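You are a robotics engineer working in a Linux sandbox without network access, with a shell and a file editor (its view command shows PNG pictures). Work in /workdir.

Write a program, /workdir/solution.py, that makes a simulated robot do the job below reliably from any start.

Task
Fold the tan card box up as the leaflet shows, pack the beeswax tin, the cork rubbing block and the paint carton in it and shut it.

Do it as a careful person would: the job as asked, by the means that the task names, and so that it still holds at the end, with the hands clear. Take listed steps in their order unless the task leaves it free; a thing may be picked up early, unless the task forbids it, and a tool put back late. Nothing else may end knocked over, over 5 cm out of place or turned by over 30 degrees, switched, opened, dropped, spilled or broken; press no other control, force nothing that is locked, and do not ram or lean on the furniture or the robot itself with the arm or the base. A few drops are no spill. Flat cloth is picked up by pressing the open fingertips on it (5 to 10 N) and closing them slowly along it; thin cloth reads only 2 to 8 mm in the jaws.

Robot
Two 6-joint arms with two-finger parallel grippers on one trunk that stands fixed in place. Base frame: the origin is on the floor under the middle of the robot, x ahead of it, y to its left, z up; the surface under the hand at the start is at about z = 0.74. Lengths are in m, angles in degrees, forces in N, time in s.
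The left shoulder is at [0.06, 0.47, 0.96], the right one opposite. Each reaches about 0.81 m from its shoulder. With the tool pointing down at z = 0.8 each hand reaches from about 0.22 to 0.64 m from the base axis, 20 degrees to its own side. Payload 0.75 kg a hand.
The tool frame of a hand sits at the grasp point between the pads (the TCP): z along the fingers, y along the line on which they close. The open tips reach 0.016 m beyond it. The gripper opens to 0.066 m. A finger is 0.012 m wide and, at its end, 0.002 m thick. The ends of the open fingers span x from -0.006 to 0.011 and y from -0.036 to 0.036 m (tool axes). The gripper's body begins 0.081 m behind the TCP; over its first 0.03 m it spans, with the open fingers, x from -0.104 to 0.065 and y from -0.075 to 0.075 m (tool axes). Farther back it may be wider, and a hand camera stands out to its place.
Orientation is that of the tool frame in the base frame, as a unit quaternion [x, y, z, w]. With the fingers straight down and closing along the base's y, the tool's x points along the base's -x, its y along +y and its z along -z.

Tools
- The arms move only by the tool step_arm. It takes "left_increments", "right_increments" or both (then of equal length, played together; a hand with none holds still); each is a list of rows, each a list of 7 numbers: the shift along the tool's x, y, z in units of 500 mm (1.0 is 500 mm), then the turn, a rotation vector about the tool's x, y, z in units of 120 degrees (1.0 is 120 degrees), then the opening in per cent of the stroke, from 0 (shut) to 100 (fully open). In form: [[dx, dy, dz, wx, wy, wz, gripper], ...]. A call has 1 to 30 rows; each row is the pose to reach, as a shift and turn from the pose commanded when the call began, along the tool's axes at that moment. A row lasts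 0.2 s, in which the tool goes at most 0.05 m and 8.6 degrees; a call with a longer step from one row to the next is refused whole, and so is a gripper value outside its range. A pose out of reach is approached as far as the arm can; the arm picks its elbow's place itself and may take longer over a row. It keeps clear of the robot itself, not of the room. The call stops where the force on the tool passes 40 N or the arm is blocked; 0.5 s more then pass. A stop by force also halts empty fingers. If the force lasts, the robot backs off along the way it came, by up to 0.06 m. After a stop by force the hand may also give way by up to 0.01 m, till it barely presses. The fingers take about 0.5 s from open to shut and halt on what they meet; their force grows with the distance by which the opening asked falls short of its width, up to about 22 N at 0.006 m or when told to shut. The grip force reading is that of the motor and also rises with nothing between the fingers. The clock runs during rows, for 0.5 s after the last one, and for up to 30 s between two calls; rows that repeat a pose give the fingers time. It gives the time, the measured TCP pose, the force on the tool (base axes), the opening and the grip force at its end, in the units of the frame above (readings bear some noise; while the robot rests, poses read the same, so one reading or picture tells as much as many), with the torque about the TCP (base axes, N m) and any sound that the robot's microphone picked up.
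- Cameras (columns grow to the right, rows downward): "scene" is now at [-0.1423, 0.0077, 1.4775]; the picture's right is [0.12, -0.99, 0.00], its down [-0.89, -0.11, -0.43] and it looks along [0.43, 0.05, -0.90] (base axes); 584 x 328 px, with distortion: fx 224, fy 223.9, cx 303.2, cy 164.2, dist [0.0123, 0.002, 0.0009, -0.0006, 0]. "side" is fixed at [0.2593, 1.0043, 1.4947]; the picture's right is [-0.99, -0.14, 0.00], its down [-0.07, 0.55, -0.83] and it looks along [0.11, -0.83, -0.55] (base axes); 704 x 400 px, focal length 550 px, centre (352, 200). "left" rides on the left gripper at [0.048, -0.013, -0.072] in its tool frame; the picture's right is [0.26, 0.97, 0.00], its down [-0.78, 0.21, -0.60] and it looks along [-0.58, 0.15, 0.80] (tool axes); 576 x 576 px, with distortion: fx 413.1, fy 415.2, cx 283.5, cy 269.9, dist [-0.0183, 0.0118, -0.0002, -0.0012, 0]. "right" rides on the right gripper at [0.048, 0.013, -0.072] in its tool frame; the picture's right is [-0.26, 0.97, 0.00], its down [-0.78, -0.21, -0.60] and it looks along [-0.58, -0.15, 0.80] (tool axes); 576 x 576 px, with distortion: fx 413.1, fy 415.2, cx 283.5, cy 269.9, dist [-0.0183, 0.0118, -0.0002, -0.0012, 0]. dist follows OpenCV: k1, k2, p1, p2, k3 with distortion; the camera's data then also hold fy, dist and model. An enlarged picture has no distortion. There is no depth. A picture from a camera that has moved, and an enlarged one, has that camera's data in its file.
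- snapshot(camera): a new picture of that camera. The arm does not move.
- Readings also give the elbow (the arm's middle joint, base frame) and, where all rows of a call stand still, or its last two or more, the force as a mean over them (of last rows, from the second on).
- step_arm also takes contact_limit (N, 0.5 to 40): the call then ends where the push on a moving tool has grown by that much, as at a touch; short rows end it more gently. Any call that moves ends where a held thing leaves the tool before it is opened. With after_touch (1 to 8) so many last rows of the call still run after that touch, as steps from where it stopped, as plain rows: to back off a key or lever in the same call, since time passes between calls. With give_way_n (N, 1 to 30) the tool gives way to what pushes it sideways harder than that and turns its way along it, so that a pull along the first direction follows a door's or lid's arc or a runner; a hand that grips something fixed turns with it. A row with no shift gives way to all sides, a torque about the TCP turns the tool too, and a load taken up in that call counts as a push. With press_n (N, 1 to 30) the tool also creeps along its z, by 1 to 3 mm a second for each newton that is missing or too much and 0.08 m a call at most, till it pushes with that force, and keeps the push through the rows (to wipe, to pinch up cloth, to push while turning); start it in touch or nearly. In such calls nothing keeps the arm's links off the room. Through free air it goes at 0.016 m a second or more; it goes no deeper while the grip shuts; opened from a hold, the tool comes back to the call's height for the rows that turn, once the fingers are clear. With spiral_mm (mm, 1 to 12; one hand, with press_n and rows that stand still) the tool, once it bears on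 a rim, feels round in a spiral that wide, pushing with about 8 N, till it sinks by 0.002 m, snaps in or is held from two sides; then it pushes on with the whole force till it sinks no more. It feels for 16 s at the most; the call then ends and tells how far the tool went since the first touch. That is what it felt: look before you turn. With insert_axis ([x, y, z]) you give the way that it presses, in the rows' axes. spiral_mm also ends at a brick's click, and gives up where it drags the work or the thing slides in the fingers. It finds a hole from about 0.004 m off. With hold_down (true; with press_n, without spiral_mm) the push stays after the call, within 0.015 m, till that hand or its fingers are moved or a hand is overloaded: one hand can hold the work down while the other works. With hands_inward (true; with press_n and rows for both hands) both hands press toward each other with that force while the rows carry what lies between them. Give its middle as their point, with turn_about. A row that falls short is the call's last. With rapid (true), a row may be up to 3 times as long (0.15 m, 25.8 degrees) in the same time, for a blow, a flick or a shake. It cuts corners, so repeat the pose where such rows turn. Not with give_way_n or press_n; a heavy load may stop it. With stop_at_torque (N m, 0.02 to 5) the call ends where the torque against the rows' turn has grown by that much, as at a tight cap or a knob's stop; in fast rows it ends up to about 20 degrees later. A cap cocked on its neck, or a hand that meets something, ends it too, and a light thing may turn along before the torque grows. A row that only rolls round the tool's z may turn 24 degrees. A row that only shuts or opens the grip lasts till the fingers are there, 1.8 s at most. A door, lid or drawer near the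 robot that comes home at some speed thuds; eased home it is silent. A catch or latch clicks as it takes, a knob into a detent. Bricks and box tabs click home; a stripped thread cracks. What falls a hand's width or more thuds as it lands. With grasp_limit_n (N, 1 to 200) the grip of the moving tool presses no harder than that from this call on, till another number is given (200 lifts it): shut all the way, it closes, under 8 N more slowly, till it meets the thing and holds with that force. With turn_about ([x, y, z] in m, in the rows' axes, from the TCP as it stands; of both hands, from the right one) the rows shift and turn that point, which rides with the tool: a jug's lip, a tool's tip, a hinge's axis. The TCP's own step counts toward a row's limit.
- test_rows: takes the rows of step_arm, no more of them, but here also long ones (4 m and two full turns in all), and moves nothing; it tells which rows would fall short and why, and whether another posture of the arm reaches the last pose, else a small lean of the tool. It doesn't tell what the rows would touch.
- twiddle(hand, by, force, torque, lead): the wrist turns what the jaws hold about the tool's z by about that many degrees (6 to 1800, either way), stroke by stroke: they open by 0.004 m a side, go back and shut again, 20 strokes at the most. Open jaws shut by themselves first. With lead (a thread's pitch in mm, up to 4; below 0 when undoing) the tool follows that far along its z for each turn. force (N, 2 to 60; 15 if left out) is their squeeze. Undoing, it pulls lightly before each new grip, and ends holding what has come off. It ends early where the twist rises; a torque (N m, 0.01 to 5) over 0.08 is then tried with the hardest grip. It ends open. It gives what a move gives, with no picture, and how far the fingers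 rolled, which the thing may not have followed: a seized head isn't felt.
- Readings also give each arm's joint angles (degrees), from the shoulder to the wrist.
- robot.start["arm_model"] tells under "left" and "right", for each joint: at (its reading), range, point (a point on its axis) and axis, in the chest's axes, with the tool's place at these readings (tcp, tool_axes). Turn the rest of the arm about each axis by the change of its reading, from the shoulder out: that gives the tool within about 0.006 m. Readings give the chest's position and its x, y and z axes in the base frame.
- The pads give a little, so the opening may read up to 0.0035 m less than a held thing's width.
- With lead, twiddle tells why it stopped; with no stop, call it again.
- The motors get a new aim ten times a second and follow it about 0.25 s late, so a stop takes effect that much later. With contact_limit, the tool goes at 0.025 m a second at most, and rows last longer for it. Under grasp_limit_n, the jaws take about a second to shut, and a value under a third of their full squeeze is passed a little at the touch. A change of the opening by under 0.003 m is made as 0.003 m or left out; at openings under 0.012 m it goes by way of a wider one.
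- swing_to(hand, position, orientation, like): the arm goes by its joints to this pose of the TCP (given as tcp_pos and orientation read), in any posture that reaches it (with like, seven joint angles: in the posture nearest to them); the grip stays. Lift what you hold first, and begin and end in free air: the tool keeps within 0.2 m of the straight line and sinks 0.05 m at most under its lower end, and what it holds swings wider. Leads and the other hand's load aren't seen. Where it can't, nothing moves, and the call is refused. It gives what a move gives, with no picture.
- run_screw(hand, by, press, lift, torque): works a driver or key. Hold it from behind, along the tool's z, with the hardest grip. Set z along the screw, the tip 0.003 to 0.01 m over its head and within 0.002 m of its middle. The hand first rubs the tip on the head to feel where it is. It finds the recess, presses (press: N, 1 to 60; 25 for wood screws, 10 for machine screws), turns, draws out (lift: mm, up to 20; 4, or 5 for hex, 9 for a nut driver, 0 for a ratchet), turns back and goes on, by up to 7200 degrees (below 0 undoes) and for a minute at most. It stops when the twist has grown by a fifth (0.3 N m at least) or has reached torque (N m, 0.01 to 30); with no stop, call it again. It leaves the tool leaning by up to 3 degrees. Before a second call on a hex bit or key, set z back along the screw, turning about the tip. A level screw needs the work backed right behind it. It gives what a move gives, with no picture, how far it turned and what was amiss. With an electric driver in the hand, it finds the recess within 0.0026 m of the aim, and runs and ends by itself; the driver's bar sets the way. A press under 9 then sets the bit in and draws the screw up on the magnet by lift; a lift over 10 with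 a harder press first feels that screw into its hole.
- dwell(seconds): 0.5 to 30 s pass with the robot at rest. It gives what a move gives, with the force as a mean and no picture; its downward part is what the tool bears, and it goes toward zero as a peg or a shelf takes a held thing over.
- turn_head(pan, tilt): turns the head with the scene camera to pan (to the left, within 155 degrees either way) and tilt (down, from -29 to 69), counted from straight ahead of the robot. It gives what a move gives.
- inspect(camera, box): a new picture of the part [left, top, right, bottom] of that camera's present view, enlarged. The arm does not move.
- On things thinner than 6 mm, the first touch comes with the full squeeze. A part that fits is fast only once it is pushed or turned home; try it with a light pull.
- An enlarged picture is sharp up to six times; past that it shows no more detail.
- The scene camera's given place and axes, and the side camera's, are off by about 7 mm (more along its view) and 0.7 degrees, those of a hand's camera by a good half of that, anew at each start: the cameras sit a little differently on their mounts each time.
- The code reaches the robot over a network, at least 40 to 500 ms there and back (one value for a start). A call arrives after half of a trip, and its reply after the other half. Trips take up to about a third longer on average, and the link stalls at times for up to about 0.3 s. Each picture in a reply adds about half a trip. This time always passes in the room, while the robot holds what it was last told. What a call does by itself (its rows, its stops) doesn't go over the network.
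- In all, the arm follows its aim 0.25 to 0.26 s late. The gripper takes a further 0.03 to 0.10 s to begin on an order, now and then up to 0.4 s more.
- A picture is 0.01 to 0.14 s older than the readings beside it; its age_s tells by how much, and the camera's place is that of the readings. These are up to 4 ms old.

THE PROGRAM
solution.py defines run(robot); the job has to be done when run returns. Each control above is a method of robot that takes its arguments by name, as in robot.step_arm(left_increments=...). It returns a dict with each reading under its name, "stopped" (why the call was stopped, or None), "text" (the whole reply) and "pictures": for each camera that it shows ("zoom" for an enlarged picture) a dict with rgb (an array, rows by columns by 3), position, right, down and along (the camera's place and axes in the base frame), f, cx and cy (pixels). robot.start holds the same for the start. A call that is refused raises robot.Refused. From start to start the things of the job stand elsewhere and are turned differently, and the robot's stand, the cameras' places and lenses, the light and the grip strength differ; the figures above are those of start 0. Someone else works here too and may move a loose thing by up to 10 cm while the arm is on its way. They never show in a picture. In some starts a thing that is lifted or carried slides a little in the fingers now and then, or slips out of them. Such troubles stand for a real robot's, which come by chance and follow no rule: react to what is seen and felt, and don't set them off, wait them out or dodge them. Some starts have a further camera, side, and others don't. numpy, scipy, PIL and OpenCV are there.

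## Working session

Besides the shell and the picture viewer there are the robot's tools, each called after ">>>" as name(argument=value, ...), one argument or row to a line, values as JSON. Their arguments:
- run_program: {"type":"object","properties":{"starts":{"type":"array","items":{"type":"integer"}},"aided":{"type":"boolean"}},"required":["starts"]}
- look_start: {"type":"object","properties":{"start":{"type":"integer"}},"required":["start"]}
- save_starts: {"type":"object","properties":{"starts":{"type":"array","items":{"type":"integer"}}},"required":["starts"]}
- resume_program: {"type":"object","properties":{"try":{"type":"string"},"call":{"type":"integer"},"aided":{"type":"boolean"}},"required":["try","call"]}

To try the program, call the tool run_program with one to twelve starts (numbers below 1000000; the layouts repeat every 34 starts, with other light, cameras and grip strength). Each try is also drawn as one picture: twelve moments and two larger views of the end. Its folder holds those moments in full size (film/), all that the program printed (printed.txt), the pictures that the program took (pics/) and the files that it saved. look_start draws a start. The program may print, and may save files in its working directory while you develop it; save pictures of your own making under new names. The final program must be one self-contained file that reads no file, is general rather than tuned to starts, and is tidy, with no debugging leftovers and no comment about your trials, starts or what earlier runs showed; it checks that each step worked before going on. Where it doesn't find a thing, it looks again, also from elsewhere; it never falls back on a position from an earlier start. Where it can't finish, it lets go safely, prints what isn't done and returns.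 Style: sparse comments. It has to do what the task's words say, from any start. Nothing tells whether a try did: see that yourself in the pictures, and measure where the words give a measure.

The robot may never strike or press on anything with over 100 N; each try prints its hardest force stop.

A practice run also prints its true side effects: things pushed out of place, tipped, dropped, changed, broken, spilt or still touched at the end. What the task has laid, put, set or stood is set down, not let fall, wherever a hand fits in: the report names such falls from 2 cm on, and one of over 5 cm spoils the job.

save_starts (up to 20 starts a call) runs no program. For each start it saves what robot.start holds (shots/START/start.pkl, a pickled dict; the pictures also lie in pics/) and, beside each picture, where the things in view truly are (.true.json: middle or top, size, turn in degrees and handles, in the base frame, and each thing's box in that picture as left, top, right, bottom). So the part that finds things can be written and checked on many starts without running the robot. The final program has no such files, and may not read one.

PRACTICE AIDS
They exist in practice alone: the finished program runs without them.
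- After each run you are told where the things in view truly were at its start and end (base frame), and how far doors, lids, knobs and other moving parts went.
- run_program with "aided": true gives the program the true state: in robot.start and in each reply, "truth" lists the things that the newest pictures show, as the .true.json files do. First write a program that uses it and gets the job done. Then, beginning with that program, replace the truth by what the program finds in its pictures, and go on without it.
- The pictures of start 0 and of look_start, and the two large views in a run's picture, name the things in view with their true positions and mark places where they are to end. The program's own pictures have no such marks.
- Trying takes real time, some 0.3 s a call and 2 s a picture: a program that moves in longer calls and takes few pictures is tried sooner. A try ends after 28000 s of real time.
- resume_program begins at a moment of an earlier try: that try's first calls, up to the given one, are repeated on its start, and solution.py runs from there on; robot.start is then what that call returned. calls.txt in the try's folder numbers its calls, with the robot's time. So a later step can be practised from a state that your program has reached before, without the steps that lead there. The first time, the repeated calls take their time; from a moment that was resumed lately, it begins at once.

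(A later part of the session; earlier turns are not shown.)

```bash
cd /workdir && cat src/f_bench.py src/g_fold.py
```

```text
def other(hand):
    return HANDS[hand == "left"]


def station(point, R, grip=(5, 0, 0), gap=None, force=None):
    """The pose that puts the tool's point `grip` on `point`."""
    return np.asarray(point, float) - R @ np.asarray(grip, float), R, gap, force


class Bench:
    """What is known of the box, and the moves and looks that all steps share."""

    def __init__(self, robot):
        self.rig = Rig(robot)
        self.survey = Survey(self.rig)
        self.box = None
        self.angles = dict.fromkeys(CREASES, 0)
        self.doubts = []
        self.holder = None
        self.offset = {hand: np.zeros(3) for hand in HANDS}

    def park(self, *hands):
        if self.holder in hands:
            self.release()
        paths = {}
        for hand in hands:
            tip, side = self.rig.arms[hand].goal[0], 1 if hand == "left" else -1
            rest = vec(320, side * 400, 970)
            if np.linalg.norm(tip - rest) > 1:
                paths[hand] = self.rig.path(hand, (vec(tip[0], tip[1], max(tip[2], TABLE + 130)),),
                                            (rest, tool(-side * 40)), step=40, turn=8)
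        if paths:
            self.rig.play(paths)
        for hand in self.rig.adrift & set(hands):
            self.rig.realign(hand)

    def withdraw(self):
        """After a mishap: let go, and back away along the fingers."""
        self.rig.carrying, self.holder = False, None
        for hand, arm in self.rig.arms.items():
            for _ in range(3):
                tip, R = arm.goal = arm.pose()
                if tip[2] > TABLE + 215:
                    break
                try:
                    self.rig.move(hand, (tip, R, min(arm.width + 14, STROKE)), (tip,), (tip - 25 * R[:, 2],),
                                  (tip - 25 * R[:, 2] + 40 * EZ,), grasp_limit_n=200)
                    break
                except Failed:
                    continue

    def calibrate(self):
        for _ in range(3):
            guess = self.survey.find_blank()
            views = [self.survey.blank_view(guess)]
            for hand in HANDS:
                self.tour(hand, guess, views)
                self.park(hand)
            if self.survey.still_there(guess):
                self.box = self.survey.adjust(views, guess)
                said(self, self.box, 1)
                if all(sum(view.camera == hand for view in views) >= 3 for hand in HANDS):
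                    return
            self.survey.forget()
        raise Failed("the cameras could not be matched on the blank")

    def tour(self, hand, box, views):
        """Pictures of the blank from a hand in several postures."""
        side, edges = 1 if hand == "left" else -1, box.edges(self.survey.blank)
        for x, y, z, look, point, lean in ((-40, 110, 190, -50, 0, 0), (-50, 60, 120, 25, -90, 25),
                                           (30, 150, 110, -130, -150, 25), (0, 120, 90, -85, -90, 10),
                                           (-10, 30, 130, 80, -60, 40), (-70, 40, 100, -20, 0, 20)):
            tip = vec(min(box.x, 340) + x, side * (y + max(side * box.y - 20, -40)), TABLE + z)
            self.rig.move(hand, (tip, tool(side * look, side * point, lean), STROKE), step=40, turn=8)
            view = self.survey.hand_view(hand)
            first = views[-1].camera != hand
            turns = [(0, 0, 0)] + first * [(0.05, 0, 0), (-0.05, 0, 0), (0, 0.05, 0), (0, -0.05, 0)]
            pose, count = max((view.align(edges, (50, 30, 20, 12, 8, 5, 3), t) for t in turns), key=lambda r: r[1])
            note(count)
            if count > 70:
                view.pose = pose
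                views.append(view)
                self.survey.note_hue(view, box, {})
                if first:
                    self.survey.adjust(views, box)

    def based(self, hand, tip, R=None, gap=None, force=None):
        """A station of the box frame, in the base frame."""
        turn = self.box.R
        return (None if tip is None else self.box.world(tip) - self.offset[hand], None if R is None else turn @ R,
                gap, None if force is None else turn @ force)

    def move(self, hand, *stations, **options):
        self.rig.move(hand, *[self.based(hand, *s) for s in stations], **options)

    def spot(self, hand, grip=(0, 0, 0)):
        """Where a point of the tool is in the box frame."""
        p, R = self.rig.arms[hand].pose()
        return self.box.local(p + R @ np.asarray(grip, float) + self.offset[hand])

    def wait(self, seconds):
        self.rig.take(self.rig.robot.dwell(seconds=seconds))

    def relocate(self, skip=()):
        """Find the box anew with the head camera, leaving these panels out of account."""
        survey, before = self.survey, self.box
        extent = np.vstack(slabs({}) + slabs(self.angles))
        view = survey.zoom(self.box.world(extent))
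        box, share = survey.track(view, self.box, self.angles, skip)
        if share < 0.7:
            wide = survey.table_view()
            found, fit = survey.track(wide, survey.search(wide, self.angles, self.box), self.angles, skip)
            if fit > share + 0.05 and found.apart(box) > 6:
                view = survey.zoom(found.world(extent))
                box, share = survey.track(view, found, self.angles, skip)
        record(self, view, self.angles)
        said(self, box, share)
        if share < 0.3:
            raise Failed("the box isn't seen")
        self.box = box
        return view, box.apart(before)

    def recheck(self, within=15):
        if self.relocate()[1] > within:
            raise Failed("the box has moved")

    def doubt(self, name, choices):
        """Have the next review decide among these angles of a crease, or sets of angles from it outward."""
        self.doubts.append((name, [c if isinstance(c, dict) else {name: c} for c in choices]))

    def review(self):
        """With the hands out of the way: where is the box, and what has the last step done to it?"""
        self.park(*HANDS)
        view, _ = self.relocate([panel for name, _ in self.doubts for panel in carried_by(name)])
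        for name, choices in self.doubts:
            self.angles.update(view.best_fold(self.box, self.angles, name, choices))
        judged(self)
        self.doubts = []
        self.box = self.survey.track(view, self.box, self.angles, reaches=(5, 3, 2))[0]

    def sight(self, hand, skip=()):
        """Correct the hand's place by what its camera shows of the box."""
        view, tip = self.survey.hand_view(hand), self.rig.arms[hand].pose()[0]
        (p0, R0), edges = view.pose, self.box.edges(view.silhouette(self.box, self.angles, skip))
        (p, R), count = view.align(edges, (30, 20, 12, 8, 5, 3), spread=(4, 0.012))
        shift = p + R @ R0.T @ (tip - p0) - tip
        sighted(self, hand, view, edges, (p, R), count, shift)
        if count > 20 and np.linalg.norm(shift) < 12:
            self.offset[hand][:2] = shift[:2]
        else:
            self.recheck(6)

    def descend(self, hand, goal, height, aside=(0, 0, 0), skip=None, pause=0.3):
        """Come to rest over a station, then go down to it. With `skip` the hand's camera corrects it on the way."""
        tip, R, gap, _ = goal
        self.move(hand, (tip + max(height, 95 - tip[2]) * EZ + aside, R, gap), step=40, turn=8)
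        self.move(hand, (tip + height * EZ + aside,), (tip + pause * (height * EZ + aside),), step=20)
        self.expect_free(hand)
        if skip is not None:
            self.sight(hand, skip)
        for stop in [tip + 0.5 * height * EZ] * (pause > 0.5) + [tip]:
            self.move(hand, (stop,), step=10)
            self.expect_free(hand)
        self.rig.settle(hand)

    def expect_free(self, hand):
        if self.rig.miss(hand)[2] > 8:
            raise Failed("something is in the %s hand's way" % hand)

    def rise(self, hand, height=70):
        tip = self.spot(hand)
        self.move(hand, (tip + 5 * EZ,), (tip + height * EZ,))

    def hold(self, hand, push=(0, 0, 0), y=None):
        """Press the box on the table with the open fingertips, ready for a push that is to come."""
        side, down = 1 if hand == "left" else -1, -17 * EZ
        point, R = vec(0, (12 if side > 0 else -40) if y is None else y, CARD), tool(90 * side, -90 * side, 33)
        self.move(hand, (point + 90 * EZ, R, 45), step=40, turn=8)
        self.move(hand, (point + 7 * EZ,), step=15)
        self.move(hand, (point - EZ, None, None, down), step=3)
        self.holder = hand
        self.move(hand, (self.spot(hand) - 2 * EZ, None, None, down - push))

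    def release(self):
        if self.holder:
            self.rise(self.holder, 20)
            self.holder = None

    def drag(self, place, y=None):
        hand = "left" if self.box.y + place.y > 2 * (80 if y is None else -y) else "right"
        self.hold(hand, y=y)
        self.recheck()
        p, R = self.rig.arms[hand].pose()
        goal = place.world(self.box.local(p))
        push = 15 * (0.4 * unit(goal - p) - EZ)
        self.rig.move(hand, (p - EZ, R, None, push), (goal - EZ, place.R @ self.box.R.T @ R, None, push), step=12, turn=3)
        self.box = place


# For the panels that are raised off the table: the hand, the point of the edge that it takes,
# the bearing of its camera, and how far the panel is bent so that it springs back to its place.
LIFTS = {
    "near side": ("left", (-140.3, 66), 90, 146), "far side": ("left", (140.3, 66), 90, 146),
    "inner": ("left", (0, 188.7), 0, None),
    "near wing": ("right", (-127.7, -250), -90, 150), "far wing": ("right", (127.7, -250), -90, 150),
    "flap": ("right", (0, -337.5), 0, 129)}
LOCKED = {"front": 89, "top": 86, "inner": 94}
SHUT = {"back": 88, "lid": 91, "flap": 88}


def sprung(bend):
    """The angle to which a crease springs back after it was held at this one."""
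    return 0.63 * (bend - 7.5)


class Folder(Bench):
    def __init__(self, robot):
        super().__init__(robot)
        self.bends = {}

    def bend_for(self, name, usual):
        """How far to bend a crease: farther than last time, if that proved too little."""
        short = sprung(usual) - self.angles[name]
        more = np.clip(short / 0.63, 0, 10) if short < 25 else 0
        self.bends[name] = min(self.bends[name] + more, usual + 15) if name in self.bends else usual
        return self.bends[name]

    def pry(self, panel, press=23, shove=5, squeeze=9, skid=6):
        """One fingertip stands beside the crease while the other drags the panel's edge up."""
        (hand, edge, look, _), out = LIFTS[panel], CREASES[panel][1]
        arm, upright, angle = self.rig.arms[hand], tool(-abs(look)), 44 if panel == "inner" else 40
        edge, half = vec(*edge, 0), vec(0, np.sign(upright[:, 1] @ out) / 2, 0)
        outer, inner, down = 5 * EX + STROKE * half, 5 * EX - STROKE * half, -press * EZ

        def leaned(by):
            return rot(np.cross(out, EZ), by) @ upright

        def lifted(a, wider, lift=0, force=None):
            span = folded(panel, edge, {panel: a}) - edge + chord - CARD * EZ
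            gap, lean = np.linalg.norm(span), np.degrees(np.arctan2(span[2], span @ out))
            point = foot + lift * EZ - out * (skid if lift else min(a / 20, 1) * skid)
            return station(point, leaned(lean), 5 * EX - gap * half, min(gap + wider, STROKE), force)

        self.doubt(panel, range(0, 34, 2))
        spot, self.offset[hand][2] = edge + 3 * out, 0
        self.descend(hand, station(spot + 7 * EZ, leaned(-4.5), outer, STROKE), 68, skip=())
        self.move(hand, station(spot - 2 * EZ, leaned(-4.5), outer, force=-5 * EZ), step=3)
        if self.spot(hand, outer)[2] > 10:
            raise Failed("something lies beside the %s" % panel)
        self.offset[hand][2] = -self.spot(hand, outer)[2]
        tips(self, hand, 'land', out)
        self.move(hand, station(spot - STROKE * out + 2 * EZ, leaned(-2.6), inner, force=down))
        self.move(hand, *[(None, None, 48, down)] * 6, grasp_limit_n=squeeze)
        tips(self, hand, 'shut', out)
        foot, chord = self.spot(hand, 5 * EX - arm.width * half) * (1, 1, 0) + 2 * EZ, arm.width * out
        self.move(hand, *[lifted(a, -12, 0, down - shove * out) for a in np.r_[2:10:3, 12:angle + 1:4]])
        log(self, hand, 'up from %.0f ff%.0f' % (chord @ out, arm.grip))
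        if arm.grip > 2:
            self.wait(6)
            self.angles[panel] = 19
        self.move(hand, lifted(angle, 0, 1), lifted(angle, 0, 5), lifted(0.75 * angle, 8, 8),
                  lifted(0.5 * angle, 8, 13), grasp_limit_n=200)
        tip = self.spot(hand)
        self.move(hand, (tip + 10 * out + 15 * EZ,), (tip + 20 * out + 50 * EZ, leaned(5)))

    def swept(self, name, angle, force=0, off=0):
        """The outer finger's pad under a panel's edge, later its tip on the panel's face."""
        (hand, edge, look, _), out = LIFTS[name], CREASES[name][1]
        edge, axis = vec(*edge, -off), np.cross(out, EZ)
        lean = np.interp(angle, (25, 60), (4, 16)) if out[0] < 0 else 16
        if angle < 84 - lean:
            corner = folded(name, edge, {name: angle})
            point = corner - min(12, max(corner[2] - 1, 0)) * (rot(axis, -lean - 6) @ EZ) + off * out
        else:
            point = folded(name, edge - 12 * out, {name: angle})
        R = rot(axis, -lean) @ tool(look, -look, 15 * (look != 0))
        push = rot(axis, angle) @ (EZ - out * (angle < 45)) * force
        return station(point, R, (5 * (look == 0), np.sign(R[:, 1] @ out) * STROKE / 2, 0), STROKE, push)

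    def raise_panel(self, name):
        (hand, _, _, usual), (parent, out, _) = LIFTS[name], CREASES[name]
        start, over = self.angles[name], self.bend_for(name, usual)
        self.doubt(name, range(0, 112, 2))
        self.hold(other(hand), -3 * out, y=-162 if parent == "lid" else None)
        self.recheck()
        self.descend(hand, self.swept(name, start, off=4 + start / 20), 45)
        self.move(hand, *[self.swept(name, a, 4) for a in np.r_[start:over:9, over]])
        self.rig.insist(hand, self.box.R @ rot(np.cross(out, EZ), over) @ EZ, 4)
        self.wait(12)
        log(self, hand, 'held')
        self.angles[name] = sprung(over)
        for ear in carried_by(name)[1:]:
            self.angles[ear] = self.angles[ear] or -13
        self.move(hand, *[self.swept(name, a, off=3) for a in np.linspace(over - 10, 0.5 * over - 3, 8)])
        self.rise(hand, 40)

    def square_side(self, name):
        start = min(self.angles[name], 80) - 4
        self.doubt(name, range(60, 105, 1))
        self.hold("right")
        self.recheck()
        self.descend("left", self.swept(name, start, off=6), 45)
        self.move("left", *[self.swept(name, a, 1) for a in np.linspace(start, self.bend_for(name, 146) - 51, 6)])
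        log(self, "left", 'pushed')
        self.move("left", *[self.swept(name, a, off=3) for a in (85, 75)])
        self.rise("left", 45)

    def fold_ear(self, name):
        """Push low on the ear, so that it folds and its side does not."""
        side, out, distance = CREASES[name]
        s, way = CREASES[side][1][0], out[1]
        hand, over = "left" if way > 0 else "right", self.bend_for(name, 147)
        upright, slope = tool(90 * way, -90 * way, 18), self.angles[side]

        def pushed(a, off=0, lift=0):
            point = folded(name, (106 * s, way * (distance + 44), -off), {side: slope, name: a})
            lean = np.interp(a, (60, 130), (95 - slope if s > 0 else 7, -22))
            point[2] = 14 + lift + max(0, -lean) * 0.2
            gap = np.interp(a, (90, 125), (40, 12))
            return station(point, rot(EY, s * lean) @ upright, (10, -s * way * gap / 2, 0), gap)

        self.doubt(side, range(60, 105, 1))
        self.doubt(name, range(-15, 112, 3))
        self.hold(other(hand))
        self.recheck()
        start = min(self.angles[name], 60) - 3
        self.descend(hand, pushed(start, 10), 64, skip=(name,), pause=0.75)
        self.move(hand, *[pushed(a) for a in np.linspace(start, over, 15)])
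        self.wait(10)
        log(self, hand, 'held')
        self.angles[name] = sprung(over)
        self.move(hand, *[pushed(a, 3) for a in np.linspace(over - 10, 75, 6)], pushed(75, 3, 55))

    def fold_front(self):
        """Roll the front wall, its top and the inner wall over the ears in one sweep."""
        def rolled(front, top, inner, off=0, force=0):
            angles, way = {"front": front, "top": top, "inner": inner}, front + top + inner
            lean = np.interp(way, (70, 130, 180, 220, 245), (42, 35, 30, 10, -8))
            if way < 115 - lean:
                corner = folded("inner", (0, 188.7, -off), angles)
                point = corner - min(12, max(corner[2] - 2, 0)) * (rot(EX, 25 - lean) @ EZ) + off * EY
            else:
                point = folded("inner", (0, np.interp(way, (150, 220), (176.7, 181)), -off), angles)
            gap = np.interp(way, (60, 110, 150), (0, 60, 60))
            if way > 150:
                gap = min(gap, (np.interp(way, (180, 220), (92, 89)) - point[1]) / np.cos(np.radians(lean)))
            push = rot(EX, way) @ (EZ - EY * (way < 50)) * force
            tip = 5 * EX - (gap / 2 + np.interp(way, (150, 200), (1.5, 0))) * EY
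            return station(point, rot(EX, -lean) @ tool(0), tip, gap, push)

        start = vec(*[self.angles[name] for name in LOCKED])
        self.doubt("front", [LOCKED] + [dict(zip(LOCKED, a)) for a in product(range(0, 71, 10), *[range(0, 70, 17)] * 2)])
        self.hold("right", -3 * EY)
        self.recheck()
        self.descend("left", rolled(*start, 5), 40, 10 * EY)
        upright = np.maximum(start, (88, 14, 16))
        self.move("left", *[rolled(*a, force=2.5) for a in np.linspace(start, upright, 12)])
        log(self, "left", 'front')
        over = np.maximum(start, (90, 97, 24))
        self.move("left", *[rolled(*a, force=4) for a in np.linspace(upright + (2, 6, 2), over, 10)],
                  *[rolled(*a, force=3) for a in np.linspace(over + (0, 0, 6), (90, 97, 58), 6)])
        log(self, "left", 'inner')
        self.angles.update(LOCKED)
        self.lock_front()

    def lock_front(self):
        """Pinch the inner wall against the front wall, low down, and draw its tabs into the slots."""
        R = rot(EX, 8) @ tool(0)
        self.move("left", station((0, 74, 12), R, gap=31, force=-3 * EZ))
        for gap in (20, 14):
            self.move("left", *[station((0, 88.5 - gap / 2, 13), R, gap=gap, force=2 * EY)] * 3)
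        self.move("left", *[station((0, 83.5, 13), R, gap=0)] * 3)
        log(self, "left", 'shut g%.0f' % self.rig.arms["left"].grip)
        self.move("left", *[station((0, 83.5, 13 - d), R, force=-3 * d * EZ) for d in (1, 2, 3, 4, 5, 6, 6)],
                  grasp_limit_n=11)
        tip = self.spot("left")
        self.move("left", (tip,), (tip,), (tip, None, 30), (tip,), grasp_limit_n=200)
        log(self, "left", 'open')
        self.rise("left", 80)

    def seat_front(self):
        R = tool(90, -90, 8)
        self.descend("left", (vec(0, 83, 60), R, 50, None), 30)
        self.move("left", *[(vec(0, 83, 51.5), R, None, -f * EZ) for f in (5, 12, 20, 27, 27)], step=4)
        log(self, "left", 'pressed')
        self.rise("left", 50)

    def lift_lid(self):
        """Raise the lid by its flap, so that it stays clear of the table."""
        flap = self.angles["flap"]

        def pinched(back, gap, off=0):
            point = folded("flap", (0, -317 - off, CARD / 2), {"back": back, "lid": min(back, 3), "flap": flap})
            return station(point, rot(EX, 90 - 0.8 * back - flap) @ tool(0), gap=gap)

        self.descend("right", pinched(0, 32), 40, -10 * EY)
        self.move("right", *[pinched(0, 0)] * 5, grasp_limit_n=8)
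        self.move("right", *[pinched(a, 0) for a in np.r_[2:55:4]])
        log(self, "right", 'lifted')
        if self.rig.arms["right"].width < 1.2:
            raise Failed("the flap isn't in the fingers")
        self.wait(3)
        self.move("right", *[pinched(a, 0) for a in np.linspace(50, 28, 7)])
        self.move("right", *[pinched(28, 30)] * 3, pinched(28, 30, 40), grasp_limit_n=200)
        self.angles.update(back=24, lid=0)
        log(self, "right", 'let go')

    def shut(self):
        """The right hand swings the lid. The left one stands on the front wall, as a ramp for the flap."""
        def guide(lean, sway, lift=-1, force=13):
            return station((0, 83, 52 + lift), rot(EY, sway) @ rot(EX, -lean) @ tool(0), (5, 6, 0), 12, -force * EZ)

        def behind(back, lid, y=None, off=0, force=0):
            y = y or -135.5 - np.interp(lid, (0, 30, 80), (144, 100, 116))
            return station(folded("lid", (0, y, -off), {"back": back, "lid": lid}), tool(-90, 90, 35),
                           (10 * (back + lid < 125), 0, 0), 0, rot(EX, -back - lid) @ EZ * force)

        self.doubt("back", [SHUT] + [{"back": b, "lid": a} for b, a in product(range(0, 91, 8), range(0, 85, 7))])
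        self.descend("left", guide(52, -8, 7, 0), 40, skip=())
        self.move("left", guide(52, -8), step=3)
        log(self, "left", 'stands')
        if self.angles["back"] + self.angles["lid"] < 15:
            self.lift_lid()
        back, lid = self.angles["back"], self.angles["lid"]
        self.move("right", behind(back, lid, -385, 0), step=40, turn=8)
        self.move("right", behind(back, lid, -370, 35), behind(back, lid, off=25))
        log(self, "right", 'under')
        self.move("right", *[behind(*a) for a in np.linspace((back - 4, lid), (90, max(lid, 4)), 14)],
                  *[behind(90, a, force=2) for a in np.linspace(max(lid, 4), 54, 14)])
        log(self, "right", 'lid54')
        self.move("left", guide(35, -8), turn=3)
        # The ramp sways sideways as the flap slides down it, so that friction can't jam the flap.
        for lids, sways in zip(np.split(np.linspace(55, 79, 18), 3), np.split(np.linspace(-7, 12, 18), 3)):
            stations = {"left": [guide(35, a) for a in sways], "right": [behind(90, a, force=4) for a in lids]}
            self.rig.play({hand: self.rig.path(hand, *[self.based(hand, *s) for s in stations[hand]]) for hand in HANDS})
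            log(self, "right", 'lid%d' % lids[-1])
            if self.rig.miss("right")[2] > 9:
                raise Failed("the lid sticks")
        tip = self.spot("left")
        self.move("left", (tip + 3 * EZ,), (tip + vec(0, 20, 12),), (tip + vec(0, 60, 60),))
        self.move("right", *[behind(90, a, force=6) for a in (82, 85, 88, 91)])
        log(self, "right", 'down')
        self.wait(10)
        self.angles.update(SHUT)
        self.rise("right", 60)
```

```bash
cd /workdir && cat devkit.py exp.py build.py dry.py dryall.sh p.sh ed.py; diff old/h_pack_topdrag.py src/h_pack.py
```

```text
import pickle,base64,copy,traceback,time,io,sys,zlib
np.set_printoptions(precision=1,suppress=True,linewidth=200)
SHORT={'left side':'LS','right side':'RS','left front ear':'LFE','right front ear':'RFE','left back ear':'LBE','right back ear':'RBE','front wall':'FW','wall top':'WT','inner wall':'IW','back wall':'BW','lid':'LID','lid flap':'FL','left lid wing':'LW','right lid wing':'RW'}
Place.__str__=lambda s:"(%.0f,%.0f,%.1f)"%(s.x,s.y,s.yaw)
def tr(r): return {t['name']:t for t in r.get('truth') or []}
SAID={}; KNOWN={}; NREC=[0]
def tstr(r,full=False):
    t=tr(r); b=t.get('tan card box'); d={}
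    if b: d['box']='%d,%d,%.0f%s'%(*[round(v*1000) for v in b['centre'][:2]],(b['yaw']%360)-180,' TILT%s'%b['tilt'] if b.get('tilt') else '')
    d.update({v:'%d'%round(t['tan card box '+k]['now']) for k,v in SHORT.items() if 'tan card box '+k in t})
    out=' '.join('%s=%s'%(k,v) for k,v in d.items() if (v!='0' if full else SAID.get(k,'0')!=v)); SAID.update(d)
    return out
def note(*a): print(*a,end=' ')
class Counted:
    def __init__(s,robot,n): s._r=robot; s.n=n; s.start=robot.start; s.Refused=robot.Refused; s.last=robot.start
    def __getattr__(s,k):
        def f(**kw):
            s.n+=1; s.last=getattr(s._r,k)(**kw); KNOWN.update(tr(s.last))
            for key in s.last:
                if k=='step_arm' and key not in s.start and not key.startswith('stop') and key not in('heard','truth','stopped','text','pictures') and not key.startswith(('left_','right_')) and 'joints allow' not in key: note('{%s: %s}'%(key,str(s.last[key])[:150]))
            for line in s.last.get('text','').splitlines():
                if line.split(':')[0] not in s.last and k=='step_arm' and not line.startswith('stop'): note('{%s}'%line[:200])
            if s.last.get('heard'): note('[heard %s]'%s.last['heard'])
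            return s.last
        return f
def pl(v):
    if isinstance(v,Place): return ('Place',v.x,v.y,v.yaw)
    if isinstance(v,Item): return ('Item',pl(v.place),v.stowed)
    return type(v)(pl(x) for x in v) if type(v) in(tuple,list) else {k:pl(x) for k,x in v.items()} if type(v) is dict else v
def unpl(v): return Place(*v[1:]) if type(v) is tuple and v and isinstance(v[0],str) and v[0]=='Place' else type(v)(unpl(x) for x in v) if type(v) in(tuple,list) else {k:unpl(x) for k,x in v.items()} if type(v) is dict else v
def plain(o,skip): return {k:pl(v) for k,v in o.__dict__.items() if k not in skip and not callable(v)}
def unplain(o,d):
    for k,v in d.items(): setattr(o,k,unpl(v))
def checkpoint(job,name=None):
    sv=job.survey; n=job.rig.robot.n
    ck=dict(known=KNOWN,clicks=job.rig.clicks,calls=n,name=name,job=plain(job,('rig','survey','plan','foreign')),arms={h:plain(a,()) for h,a in job.rig.arms.items()},survey=plain(sv,('rig','head','blank')),
            head=sv.head and dict(f=sv.head.f,c=sv.head.c,given=sv.head.given,pose=sv.head.pose,shape=sv.head.rgb.shape))
    pickle.dump(ck,open(f'ck_{name or n}.pkl','wb')); note('#%s'%n)
def stage(job):
    checkpoint(job)
    if 'hook' in globals(): hook(job)
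def make(robot):
    if STATE is None: return Job(Counted(robot,0)),None
    ck=pickle.loads(base64.b64decode(STATE)); KNOWN.update(ck['known'])
    init=Arm.__init__; Arm.__init__=lambda s,h,st:unplain(s,ck['arms'][h]); job=Job(Counted(robot,ck['calls'])); Arm.__init__=init
    items=job.items; job.rig.clicks=ck['clicks']; unplain(job.survey,ck['survey']); unplain(job,ck['job'])
    if job.items is not items:
        for it,(_,p,s) in zip(items,job.items): it.place,it.stowed=p,s
        job.items=items
    v=job.survey.head=View.__new__(View); v.__dict__.update(ck['head']); v.rgb=np.zeros(v.shape,np.uint8)
    return job,ck['name'] or 'stage'
def log(job,h,tag=''):
    a=job.rig.arms[h]; r=job.rig.reply
    f=lambda v:','.join('%d'%round(x) for x in v); note('\n  '+tag,'m',f(job.rig.miss(h)@job.box.R),'w%.0f'%a.width,'F',f(np.array(r[h+'_contact_force'])@job.box.R),tstr(r))
def shot(job,pts=None,cam='side'):
    b=job.box; pts=b.world(pts if pts is not None else [(x,y,z) for x in(-150,150) for y in(-200,200) for z in(0,100)])
    if cam=='scene': return job.survey.zoom(pts)
    if not hasattr(job.rig,'side'): job.rig.side=job.rig.look('side')
    uv=job.rig.side.pixels(pts); m=(uv.min(0)+uv.max(0))/2; hw=max(np.ptp(uv[:,0]),np.ptp(uv[:,1])*1.76,118)/2; hw=vec(hw,hw/1.76)
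    job.rig.robot.inspect(camera='side',box=[int(v) for v in np.clip(np.r_[m-hw,m+hw],0,(704,400)*2)])
def run(robot):
    job,at=make(robot); t=time.time()
    try: experiment(job,at); print('\nDONE')
    except Failed as e: print('\nFAILED',e,[f'{f.name}:{f.lineno}' for f in traceback.extract_tb(e.__traceback__)][1:4],tstr(job.rig.reply))
    except Exception: traceback.print_exc(file=sys.stdout)
    print('clock %.0f'%job.rig.reply['clock'],'real %.0f'%(time.time()-t),'cpu %.0f'%time.process_time(),'\n'*1500)
LONG={'far':'left','near':'right'}
FULL={'front':'front wall','top':'wall top','inner':'inner wall','back':'back wall','lid':'lid','flap':'lid flap'}
def true_name(n):
    if n in FULL: return 'tan card box '+FULL[n]
    a,b=n.split(' ',1); return 'tan card box %s %s'%(LONG[a],'lid wing' if b=='wing' else b)
def true_angle(job,n): return KNOWN.get(true_name(n),{}).get('now',0)
def record(job,view,angles=None,tag=''):
    pickle.dump(dict(jpg=cv2.imencode('.png',view.rgb)[1],f=view.f,c=view.c,pose=view.pose,box=pl(job.box),angles={n:true_angle(job,n) for n in CREASES},believed=dict(job.angles),truth=dict(KNOWN),seen=list(tr(job.rig.robot.last)),tag=tag,camera=view.camera,hue=job.survey.card_hue),open('view%03d.pkl'%job.rig.robot.n,'wb'))
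def said(job,box,share):
    b=KNOWN.get('tan card box')
    if not b:
        if share<0.7: note('[share %.2f]'%share)
        return
    e=np.array([box.x-b['centre'][0]*1000,box.y-b['centre'][1]*1000,(box.yaw-b['yaw'])%360-180])
    if share<0.7 or np.abs(e-getattr(job,'off',e)).max()>2.5 or not hasattr(job,'off'): note('[reloc err',e,'%.2f]'%share)
    if not hasattr(job,'off'): job.off=e
def judged(job):
    names=[n for name,ch in job.doubts for n in ch[0]]
    note('\n  =',job.box,*['%s %d%s'%(n,job.angles[n],'(%d)'%round(true_angle(job,n)) if KNOWN else '') for n in names],tstr(job.rig.robot.last))
def tips(job,h,tag,out):
    a=job.rig.arms[h]; R=a.pose()[1]; s=np.sign(R[:,1]@job.box.R@out)
    o,i=[job.spot(h,(5,k*s*a.width/2,0)) for k in(1,-1)]
    note(tag,'w%.1f g%.0f in %.1f,%.1f out %.1f,%.1f'%(a.width,a.grip,i@out,i[2],o@out,o[2]),'Fz%.0f;'%job.rig.reply[h+'_contact_force'][2])
def sighted(job,h,v,e,pose,n,shift):
    note('sight',n,shift@job.box.R)
    im=v.rgb.copy()
    for P,c in((v.pose,(255,0,0)),(pose,(0,255,0))):
        for u in v.pixels(e[0],P):
            if np.abs(u).max()<2000: cv2.circle(im,tuple(int(x) for x in u),1,c,-1)
    cv2.imwrite('hand%03d.jpg'%job.rig.robot.n,im[...,::-1]); record(job,v,tag='hand')
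def spotted(job,view,item,seen=0):
    p=item.place if seen==0 else seen; t=KNOWN.get(item.name); record(job,view,tag='items')
    s='%s %s'%(item.name[:4],p)
    if seen!=0 or p is None or job.survey.score<0.8 or not hasattr(item,'told') or np.linalg.norm(item.told-p.o)>4:
        note('\n  '*(item is job.items[0] and seen==0)+s,'%.2f'%job.survey.score,'' if not t else 'e%s'%np.array([p.x-t['centre'][0]*1000,p.y-t['centre'][1]*1000]).round() if p else 'true %s'%t['centre'])
    if p and seen==0: item.told=p.o
def experiment(job,at):
    job.carry_on() if at else job.work()
"""build.py exp.py [run checkpoint] : assemble a development solution.py"""
import sys,glob,pickle,base64
src=''.join(open(f).read() for f in sorted(glob.glob('/workdir/src/*.py')))
state=None
if len(sys.argv)>3:
    run=glob.glob(f'/workdir/runs/{sys.argv[2]}*')[0]
    ck=pickle.load(open(f'{run}/ck_{sys.argv[3]}.pkl','rb')); state=base64.b64encode(pickle.dumps(ck)).decode()
    print('try',run.split('/')[-1],'call',ck['calls'])
open('/workdir/solution.py','w').write(src+'\nSTATE=%r\n'%state+open('/workdir/devkit.py').read()+open(sys.argv[1]).read())
"""Dry run of solution.py on an ideal robot: catches errors, prints clearances."""
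import pickle,sys,os,io,contextlib,numpy as np,itertools,json,glob
from scipy.spatial import cKDTree
from scipy.spatial.transform import Rotation
os.makedirs('/tmp/dry',exist_ok=True); os.chdir('/tmp/dry')
src=open('/workdir/solution.py').read(); S={'__name__':'sol'}; exec(compile(src,'solution.py','exec'),S)
N=sys.argv[1]; start=pickle.load(open(f'/workdir/shots/{N}/start.pkl','rb'))
T={}
for f in glob.glob(f'/workdir/shots/{N}/**/*.true.json',recursive=True):
    d=json.load(open(f)); d=d if isinstance(d,list) else d.get('things') or d.get('truth') or list(d.values())[0]
    T.update({t['name']:t for t in d})
Place=S['Place']
def tp(n,add=0):
    t=T[n]; return Place(t['centre'][0]*1000,t['centre'][1]*1000,(t.get('yaw',0)+add+180)%360-180)
def block(x,y,h,d=7):
    g=[np.linspace(a,b,max(2,int((b-a)/d)+1)) for a,b in(x,y,h)]
    P=np.array(list(itertools.product(*g))); m=np.zeros(len(P),bool)
    for k in range(3): m|=(P[:,k]==g[k][0])|(P[:,k]==g[k][-1])
    return P[m]*(1,1,-1)
def cloud(hand,gap):
    s=-1 if hand=='left' else 1
    B=[block((-25,25),(-77,77),(90,115)),block((-37,30),(-40,40),(90,115)),block((30,65),(s*13-22,s*13+22),(85,107)),block((-117,-65),(-25,25),(108,153)),block((-65,-30),(-20,20),(115,135)),block((-30,30),(-35,35),(115,225))]
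    F=[(x,sg*(gap/2+y),-h) for sg in(1,-1) for h in np.arange(0,90,4) for x in np.linspace(np.interp(h,(0,50,70,90),(0,-20,-27,-27)),np.interp(h,(0,50,70,90),(10,21,31,31)),5) for y in(min(h*.105,8),min(1.5+h*.47,36))]
    return np.vstack(B),np.array(F)
class Refused(Exception): pass
class Fake:
    Refused=Refused
    def __init__(s): s.start=dict(start); s.job=None; s.n=0; s.held=0
    def reply(s):
        r=dict(start); r['stopped']=None; r['truth']=[]; r['text']=''
        for h,a in s.job.rig.arms.items():
            q=getattr(a,'wanted',a.q); p,R,_=a.fk(q)
            r[h+'_tcp_pos']=p/1000; r[h+'_orientation']=Rotation.from_matrix(R).as_quat(); r[h+'_joint angles']=np.insert(np.degrees(q),2,0); r[h+'_gripper_width']=(max(a.gap,s.held)+(12 if a.gap==48 and not s.held else 0))/1000; r[h+'_finger_force']=10.*(a.gap<60)
        return r
    def __getattr__(s,k):
        def f(**kw):
            r=s.reply(); r['pictures']={**start['pictures'],'zoom':start['pictures']['scene']}; return r
        return f
fake=Fake(); _make=S['make']
def make(r):
    job,at=_make(r); fake.job=job; return job,at
S['make']=make
def arm_pts(a,q):
    R,t,pts=np.eye(3),np.zeros(3),[]
    for ax,c,d in zip(a.axes,a.points,q-a.at):
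        pts.append(R@c+t); Q=S['expm'](ax*d); t,R=t+R@(c-Q@c),R@Q
    return np.vstack([np.linspace(pts[2],pts[4],20)])
BAD={}
_play=S['Rig'].play
def play(self,paths,**o):
    n=max(map(len,paths.values())); worst={}; qs={h:a.q for h,a in self.arms.items()}
    for k in range(n):
        C={}
        for h,a in self.arms.items():
            tip,R,gap=paths[h][min(k,len(paths[h])-1)][:3] if h in paths else (*a.goal,a.gap)
            qs[h],miss=a.ik(tip,R,qs[h]); B,F=cloud(h,gap); C[h]=(B@R.T+tip,F@R.T+tip,arm_pts(a,qs[h]))
            if h in paths:
                A=np.vstack(C[h][:2])
                for key,v in(('deck',np.maximum(A[:,0]-177,A[:,2]-830).min()),('table',C[h][0][:,2].min()-740),('reach',25-miss*20),('elbow',np.degrees(np.abs(np.c_[qs[h],qs[h]]-a.range).min())+10)): worst[h[0]+key]=min(worst.get(h[0]+key,999),v)
        L,Rr=np.vstack(C['left'][:2]),np.vstack(C['right'][:2])
        d=min(cKDTree(L).query(Rr)[0].min(),cKDTree(L).query(C['right'][2])[0].min()-32,cKDTree(Rr).query(C['left'][2])[0].min()-32)
        worst['hands']=min(worst.get('hands',999),d)
    bad={k:round(float(v)) for k,v in worst.items() if v<15}
    if bad:
        import traceback
        key=' '.join([f'{f.name}:{f.lineno}' for f in traceback.extract_stack() if f.filename=='solution.py' and f.name not in('run','move','experiment','work','carry_on','<lambda>')][-3:])
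        for k,v in bad.items(): BAD.setdefault(key,{})[k]=min(v,BAD.get(key,{}).get(k,99))
    return _play(self,paths,**o)
if '-f' not in sys.argv: S['Rig'].play=play
J=S['Job']; S['record']=S['spotted']=S['checkpoint']=lambda *a,**k:None
J.sight=J.recheck=lambda *a,**k:None
TRUE={}
def calibrate(self):
    self.box=tp('tan card box',180); self.survey.head=S['View'](start['pictures']['scene'],'scene'); self.survey.card_hue['scene']=0.5
    for it in self.items: TRUE[it.name]=tp(it.name)
J.calibrate=calibrate
def review(self):
    self.park(*S['HANDS'])
    for n,ch in self.doubts:
        if n=='back': self.angles.update(S['SHUT'])
    self.doubts=[]
J.review=review
S['Survey'].note_hue=lambda *a:None
S['Survey'].find_item=lambda self,view,item,*a:TRUE[item.name]
_fi=J.find_items
def find_items(self):
    if self.plan is None:
        S['Survey'].table_view=lambda s:s.head
        _fi(self); x=self.plan.points[...,0]; c=self.plan.rgb.astype(int); dark=S['cv2'].dilate(np.uint8((c.max(2)<75)&(np.ptp(c,axis=2)<14)),np.ones((9,9)))>0; self.foreign*=((x>600)|((x>470)&(self.plan.points[...,1]>290)))&~dark
    for it in self.items: it.place=TRUE[it.name]
J.find_items=find_items
_slide=J.slide
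def slide(self,item,wanted):
    old=S['note']; got=[]
    S['note']=lambda *a:(got.append(a),old(*a))
    fake.held=item.width
    try: _slide(self,item,wanted)
    finally: S['note']=old; fake.held=0
    TRUE[item.name]=TRUE[item.name].moved(*[g for g in got if g[0]=='slide'][0][3])
J.slide=slide
_pack=J.pack
def pack(self,item,hand,look):
    fake.held=item.width; tip,R,_,_=self.slot_for(item,hand)
    try: _pack(self,item,hand,look)
    finally: fake.held=0
    p=self.box.world(tip+5*R[:,0]); TRUE[item.name]=Place(p[0],p[1],self.box.yaw+np.degrees(np.arctan2(-R[1,0],-R[0,0]))); print(hand,(tip+5*R[:,0]).round()[:2],end='')
J.pack=pack
_ll=J.lift_lid
def ll(self):
    fake.held=3; _ll(self); fake.held=0
J.lift_lid=ll
out=io.StringIO()
S['log']=S['tips']=lambda *a:None
with contextlib.redirect_stdout(out): S['run'](fake)
t=out.getvalue().strip()
if '-v' in sys.argv: print(t)
else: print(N,' | '.join(l[3:] for l in t.splitlines() if not any(k in l for k in('>> lifting','>> folding','>> seating','clock','>> shutting','>> moving the box'))and l.strip()))
for k,v in BAD.items(): print(' !',v,k)
seq 0 33 | xargs -P2 -I{} python3 dry.py {} -f 2>&1 | sed 's/paint carton/PC/g;s/cork rubbing block/CB/g;s/beeswax tin/BT/g;s/fetching the //g;s/packing the /P /g;s/moving aside the /A /g;s/Trouble in [^|]*there is no free way for the/NOWAY/g;s/slide [A-Z]* //g;s/left/l/g;s/right/r/g;s/  */ /g' | sed 's#\.0##g;s#, #,#g' | cut -c1-230
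#!/bin/bash
# print the log of the newest run (or the one given)
d=$(ls -d /workdir/runs/${1:-0}* | tail -1); echo $d; grep -v '^$' $d/printed.txt | cut -c1-${2:-190}
def sub(f,a,b):
    f='/workdir/'+f; s=open(f).read(); assert s.count(a)==1,(f,a,s.count(a)); open(f,'w').write(s.replace(a,b))
def between(f,a,b,new):
    f='/workdir/'+f; s=open(f).read(); i=s.index(a); j=s.index(b,i) if b else len(s); open(f,'w').write(s[:i]+new+s[j:])
3a4,6
> GRIP = 16
> UPRIGHT = [(0, 0)]
> LEANS = sorted(product((0, 14, 26, 36, 45), (0, 8, 15)), key=lambda lean: lean[0] + 6 * lean[1])
70,71c73,101
<     def hover(self, item, hand, R, gap):
<         """Bring the hand over an item, and find it with the hand's own camera."""
---
>     def clasp(self, item, hand, place, look, heights, leans):
>         """The most upright station at which the open fingers stand on both sides of an item."""
>         aside = np.sign(np.sin(np.radians(self.rig.arms[hand].bearing(place.o) - look)))
>         floor = min(self.plan.read(heights, place.o), CARD)
>         for along, across in leans:
>             R = rot(vec(*polar(aside, look), 0), across) @ tool(look, look, along)
>             gap = min(item.width + (14 if across else 22), STROKE)
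>             tip = station(place.o, R)[0]
>             tip[2] = TABLE + floor + (1 if across else 4 if along else 7) - (hull(gap) @ R.T)[:, 2].min()
>             if self.fits(hand, heights, tip, R, gap):
>                 return tip, R, gap
>         return None
> 
>     def grasps(self, item, place, heights, leans=UPRIGHT):
>         """The ways to take an item at a place, the handiest first: hand, bearing of its camera, station."""
>         options = []
>         for hand, turn in product(HANDS, range(0, 360, 20 if item.round else 180)):
>             arm, look = self.rig.arms[hand], (place.yaw + turn + 180) % 360 - 180
>             twist = abs(look - arm.bearing(place.o))
>             if twist < 115:
>                 options.append((arm.span(place.o) + twist, hand, look))
>         for _, hand, look in sorted(options):
>             goal = self.clasp(item, hand, place, look, heights, leans)
>             if goal:
>                 yield hand, look, goal
> 
>     def take(self, item, hand, goal):
>         """Look at an item with the hand's camera and grip it. Tells by how much that corrected the station."""
>         rig, arm, (tip, R, gap) = self.rig, self.rig.arms[hand], goal
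73,74c103,104
<         self.rig.move(hand, station(point + 30 * EZ, R, gap=gap), step=40, turn=8)
<         self.rig.move(hand, station(point, R), step=12)
---
>         rig.move(hand, station(point + 30 * EZ, R, gap=STROKE), step=40, turn=8)
>         rig.move(hand, station(point, R), step=12)
78c108,109
<         if seen is None or np.linalg.norm(seen.o - item.place.o) > 20:
---
>         turn = 0 if item.round or not seen else (seen.yaw - item.place.yaw + 90) % 180 - 90
>         if not seen or np.linalg.norm(seen.o - item.place.o) > 15 or abs(turn) > 12:
80c111,131
<         return seen
---
>         tip, R = tip + seen.o - item.place.o, rot(EZ, turn) @ R
>         rig.move(hand, (tip + 36 * EZ, R, gap), (tip + 24 * EZ,), step=12)
>         rig.settle(hand)
>         rig.move(hand, (tip,), step=8)
>         self.expect_free(hand)
>         rig.settle(hand, 2)
>         rig.move(hand, *[(tip, R, 0)] * 6, grasp_limit_n=GRIP)
>         log(self, hand, 'gripped g%.0f' % arm.grip)
>         self.expect_held(item, hand)
>         rig.carrying, item.stowed = True, False
>         return tip, R
> 
>     def expect_held(self, item, hand):
>         if abs(self.rig.arms[hand].width - item.width) > 7:
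>             raise Failed("the %s isn't in the fingers" % item.name)
> 
>     def let_go(self, item, hand, wider):
>         self.rig.carrying = False
>         self.expect_held(item, hand)
>         tip = self.rig.arms[hand].goal[0]
>         self.rig.move(hand, *[(tip, None, item.width + wider)] * 3, (tip + 70 * EZ,), step=12, grasp_limit_n=200)
83,103c134,149
<         """Drag an item along the shortest free way to a wanted place."""
<         heights, place, options = self.relief(item), item.place, []
<         outline = place.world(item.outline * (1 + 8 / item.width))
<         for bearing in range(0, 360, 10):
<             way, cost = vec(*polar(1, bearing), 0), 0
<             for length in range(12, 240, 6):
<                 under = self.plan.read(heights, outline + length * way)
<                 if under.max() > 15 and length > 12:
<                     break
<                 cost += 6 + 60 * np.mean(under > 0)
<                 if wanted(Place(*(place.o + length * way)[:2], place.yaw)):
<                     options.append((cost, bearing, length))
<                     break
<         top = place.o + item.HEIGHT * EZ
<         for _, bearing, length in sorted(options):
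<             shift = vec(*polar(length, bearing), 0)
<             for hand, wrist in product(sorted(HANDS, key=lambda h: self.rig.arms[h].span(top + shift / 2)), (560, 505)):
<                 poses = [self.stretched(hand, wrist, p) for p in np.linspace(top, top + shift, 4)]
<                 if all(self.fits(hand, heights, tip, R, 14) for tip, R in poses):
<                     note('slide', item.name, hand, bearing, length, wrist)
<                     return self.tow(item, hand, wrist, shift)
---
>         """Take an item along the shortest free way over the table to a wanted place."""
>         heights, start = self.relief(item), item.place
>         grasps, outline = list(self.grasps(item, start, heights, LEANS)), item.outline * (1 + 8 / item.width)
>         moves = product(range(-240, 241, 8), range(-240, 241, 8), (0, -25, 25, -50, 50))
>         for move in sorted(moves if grasps else [], key=lambda m: np.hypot(m[0], m[1]) + abs(m[2])):
>             end = start.moved(*move)
>             if self.plan.read(heights, end.world(outline)).any() or not wanted(end):
>                 continue
>             way = [start.moved(*m) for m in np.linspace(np.zeros(3), move, 3 + int(np.hypot(*move[:2]) / 15))]
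>             if any(self.plan.read(heights, place.world(outline)).max() > 10 for place in way[1:]):
>                 continue
>             for hand, look, goal in grasps:
>                 stops = [self.clasp(item, hand, p, look + p.yaw - start.yaw, heights, LEANS) for p in way[::-1]]
>                 if all(stops):
>                     note('slide', item.name, hand, move, [np.degrees(np.arccos(-s[1][2, 2])).round().item() for s in (goal, stops[0])], goal[2])
>                     return self.tow(item, hand, goal, stops[::-1])
106,126c152,158
<     def stretched(self, hand, wrist, point):
<         """Fingertips on a point, leaning so that the wrist stays about that far from the shoulder."""
<         arm = self.rig.arms[hand]
<         lean = np.degrees(np.arcsin(np.clip((arm.span(point) - wrist) / 200, 0.15, 0.72)))
<         return station(point, tool(arm.bearing(point), arm.bearing(point), lean), (8, 0, 0))[:2]
< 
<     def tow(self, item, hand, wrist, shift):
<         """The fingertips press behind the middle of its top, so that it doesn't tip."""
<         rig, way = self.rig, unit(shift)
<         seen = self.hover(item, hand, self.stretched(hand, wrist, item.place.o)[1], STROKE)
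<         top = seen.o + item.HEIGHT * EZ - 5 * way
<         tip, R = self.stretched(hand, wrist, top)
<         rig.move(hand, (tip + 25 * EZ, R, 14), (tip + 8 * EZ,), step=12)
<         rig.settle(hand, 2)
<         rig.move(hand, *[(tip - 2 * EZ, R, None, -7 * EZ)] * 2, step=3)
<         log(self, hand, 'pressed')
<         points = np.linspace(top, top + shift + 3 * way, 2 + int(shift @ way / 10)) - 2 * EZ
<         rig.move(hand, *[(*self.stretched(hand, wrist, p), None, 5 * way - 7 * EZ) for p in points])
<         log(self, hand, 'dragged')
<         tip = rig.arms[hand].pose()[0]
<         rig.move(hand, (tip,), (tip + 8 * EZ,), (tip + 70 * EZ,), step=14)
---
>     def tow(self, item, hand, goal, stops):
>         """The item skims the table and turns between the pads as the hand changes its lean."""
>         self.take(item, hand, goal)
>         self.rig.move(hand, *[(tip + 4 * EZ, R) for tip, R, _ in stops], (stops[-1][0],), (None,), step=12, turn=4,
>                       grasp_limit_n=7)
>         log(self, hand, 'towed')
>         self.let_go(item, hand, 14)
150c182
<         heights = cv2.dilate(self.relief(item), np.ones((9, 9)))
---
>         heights = cv2.dilate(self.relief(item), np.ones((7, 7)))
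153,154c185,186
<             near = min(arm.span(place.o) for arm in self.rig.arms.values()) < 550
<             return near and self.grasp_for(item, place, heights)
---
>             near = min(arm.span(place.o) for arm in self.rig.arms.values()) < 555
>             return near and any(self.grasps(item, place, heights))
162,173d193
<     def grasp_for(self, item, place, heights):
<         """The hand and the bearing of its camera with which it can take an item there from above."""
<         options = []
<         for hand, turn in product(HANDS, range(0, 360, 30 if item.round else 180)):
<             look = (place.yaw + turn + 180) % 360 - 180
<             if abs(look - self.rig.arms[hand].bearing(place.o)) < 115:
<                 options.append((abs(look), hand, look))
<         for _, hand, look in sorted(options):
<             if self.fits(hand, heights, *station(place.o + 8 * EZ, tool(look), gap=min(item.width + 22, STROKE))[:3]):
<                 return hand, look
<         return None
< 
188,189c208,209
<     def pack(self, item, hand, look):
<         rig, arm, gap = self.rig, self.rig.arms[hand], min(item.width + 22, STROKE)
---
>     def pack(self, item, hand, goal):
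>         rig = self.rig
192,204c212
<         floor = CARD * (self.plan.read(self.relief(item), item.place.o) > 0)
<         seen = self.hover(item, hand, tool(look), gap)
<         R = tool(look if item.round else look + (seen.yaw - look + 90) % 180 - 90)
<         tip = station(seen.o + (floor + 7) * EZ, R)[0]
<         rig.move(hand, (tip + 30 * EZ, R), step=20)
<         rig.settle(hand)
<         rig.move(hand, (tip,), step=8)
<         rig.settle(hand, 2)
<         rig.move(hand, *[(tip, R, 0)] * 6, grasp_limit_n=16)
<         log(self, hand, 'gripped g%.0f' % arm.grip)
<         if abs(arm.width - item.width) > 7:
<             raise Failed("the %s isn't in the fingers" % item.name)
<         rig.carrying, item.stowed = True, False
---
>         tip, R = self.take(item, hand, goal)
207a216
>         self.expect_held(item, hand)
218,221c227,228
<         rig.carrying = False
<         if abs(arm.width - item.width) > 7 or self.spot(hand)[2] > 22:
<             raise Failed("the %s didn't get to the box's floor" % item.name)
<         self.move(hand, *[(slot, None, item.width + 8)] * 3, (slot + 70 * EZ,), step=12, grasp_limit_n=200)
---
>         self.expect_free(hand)
>         self.let_go(item, hand, 8)
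```

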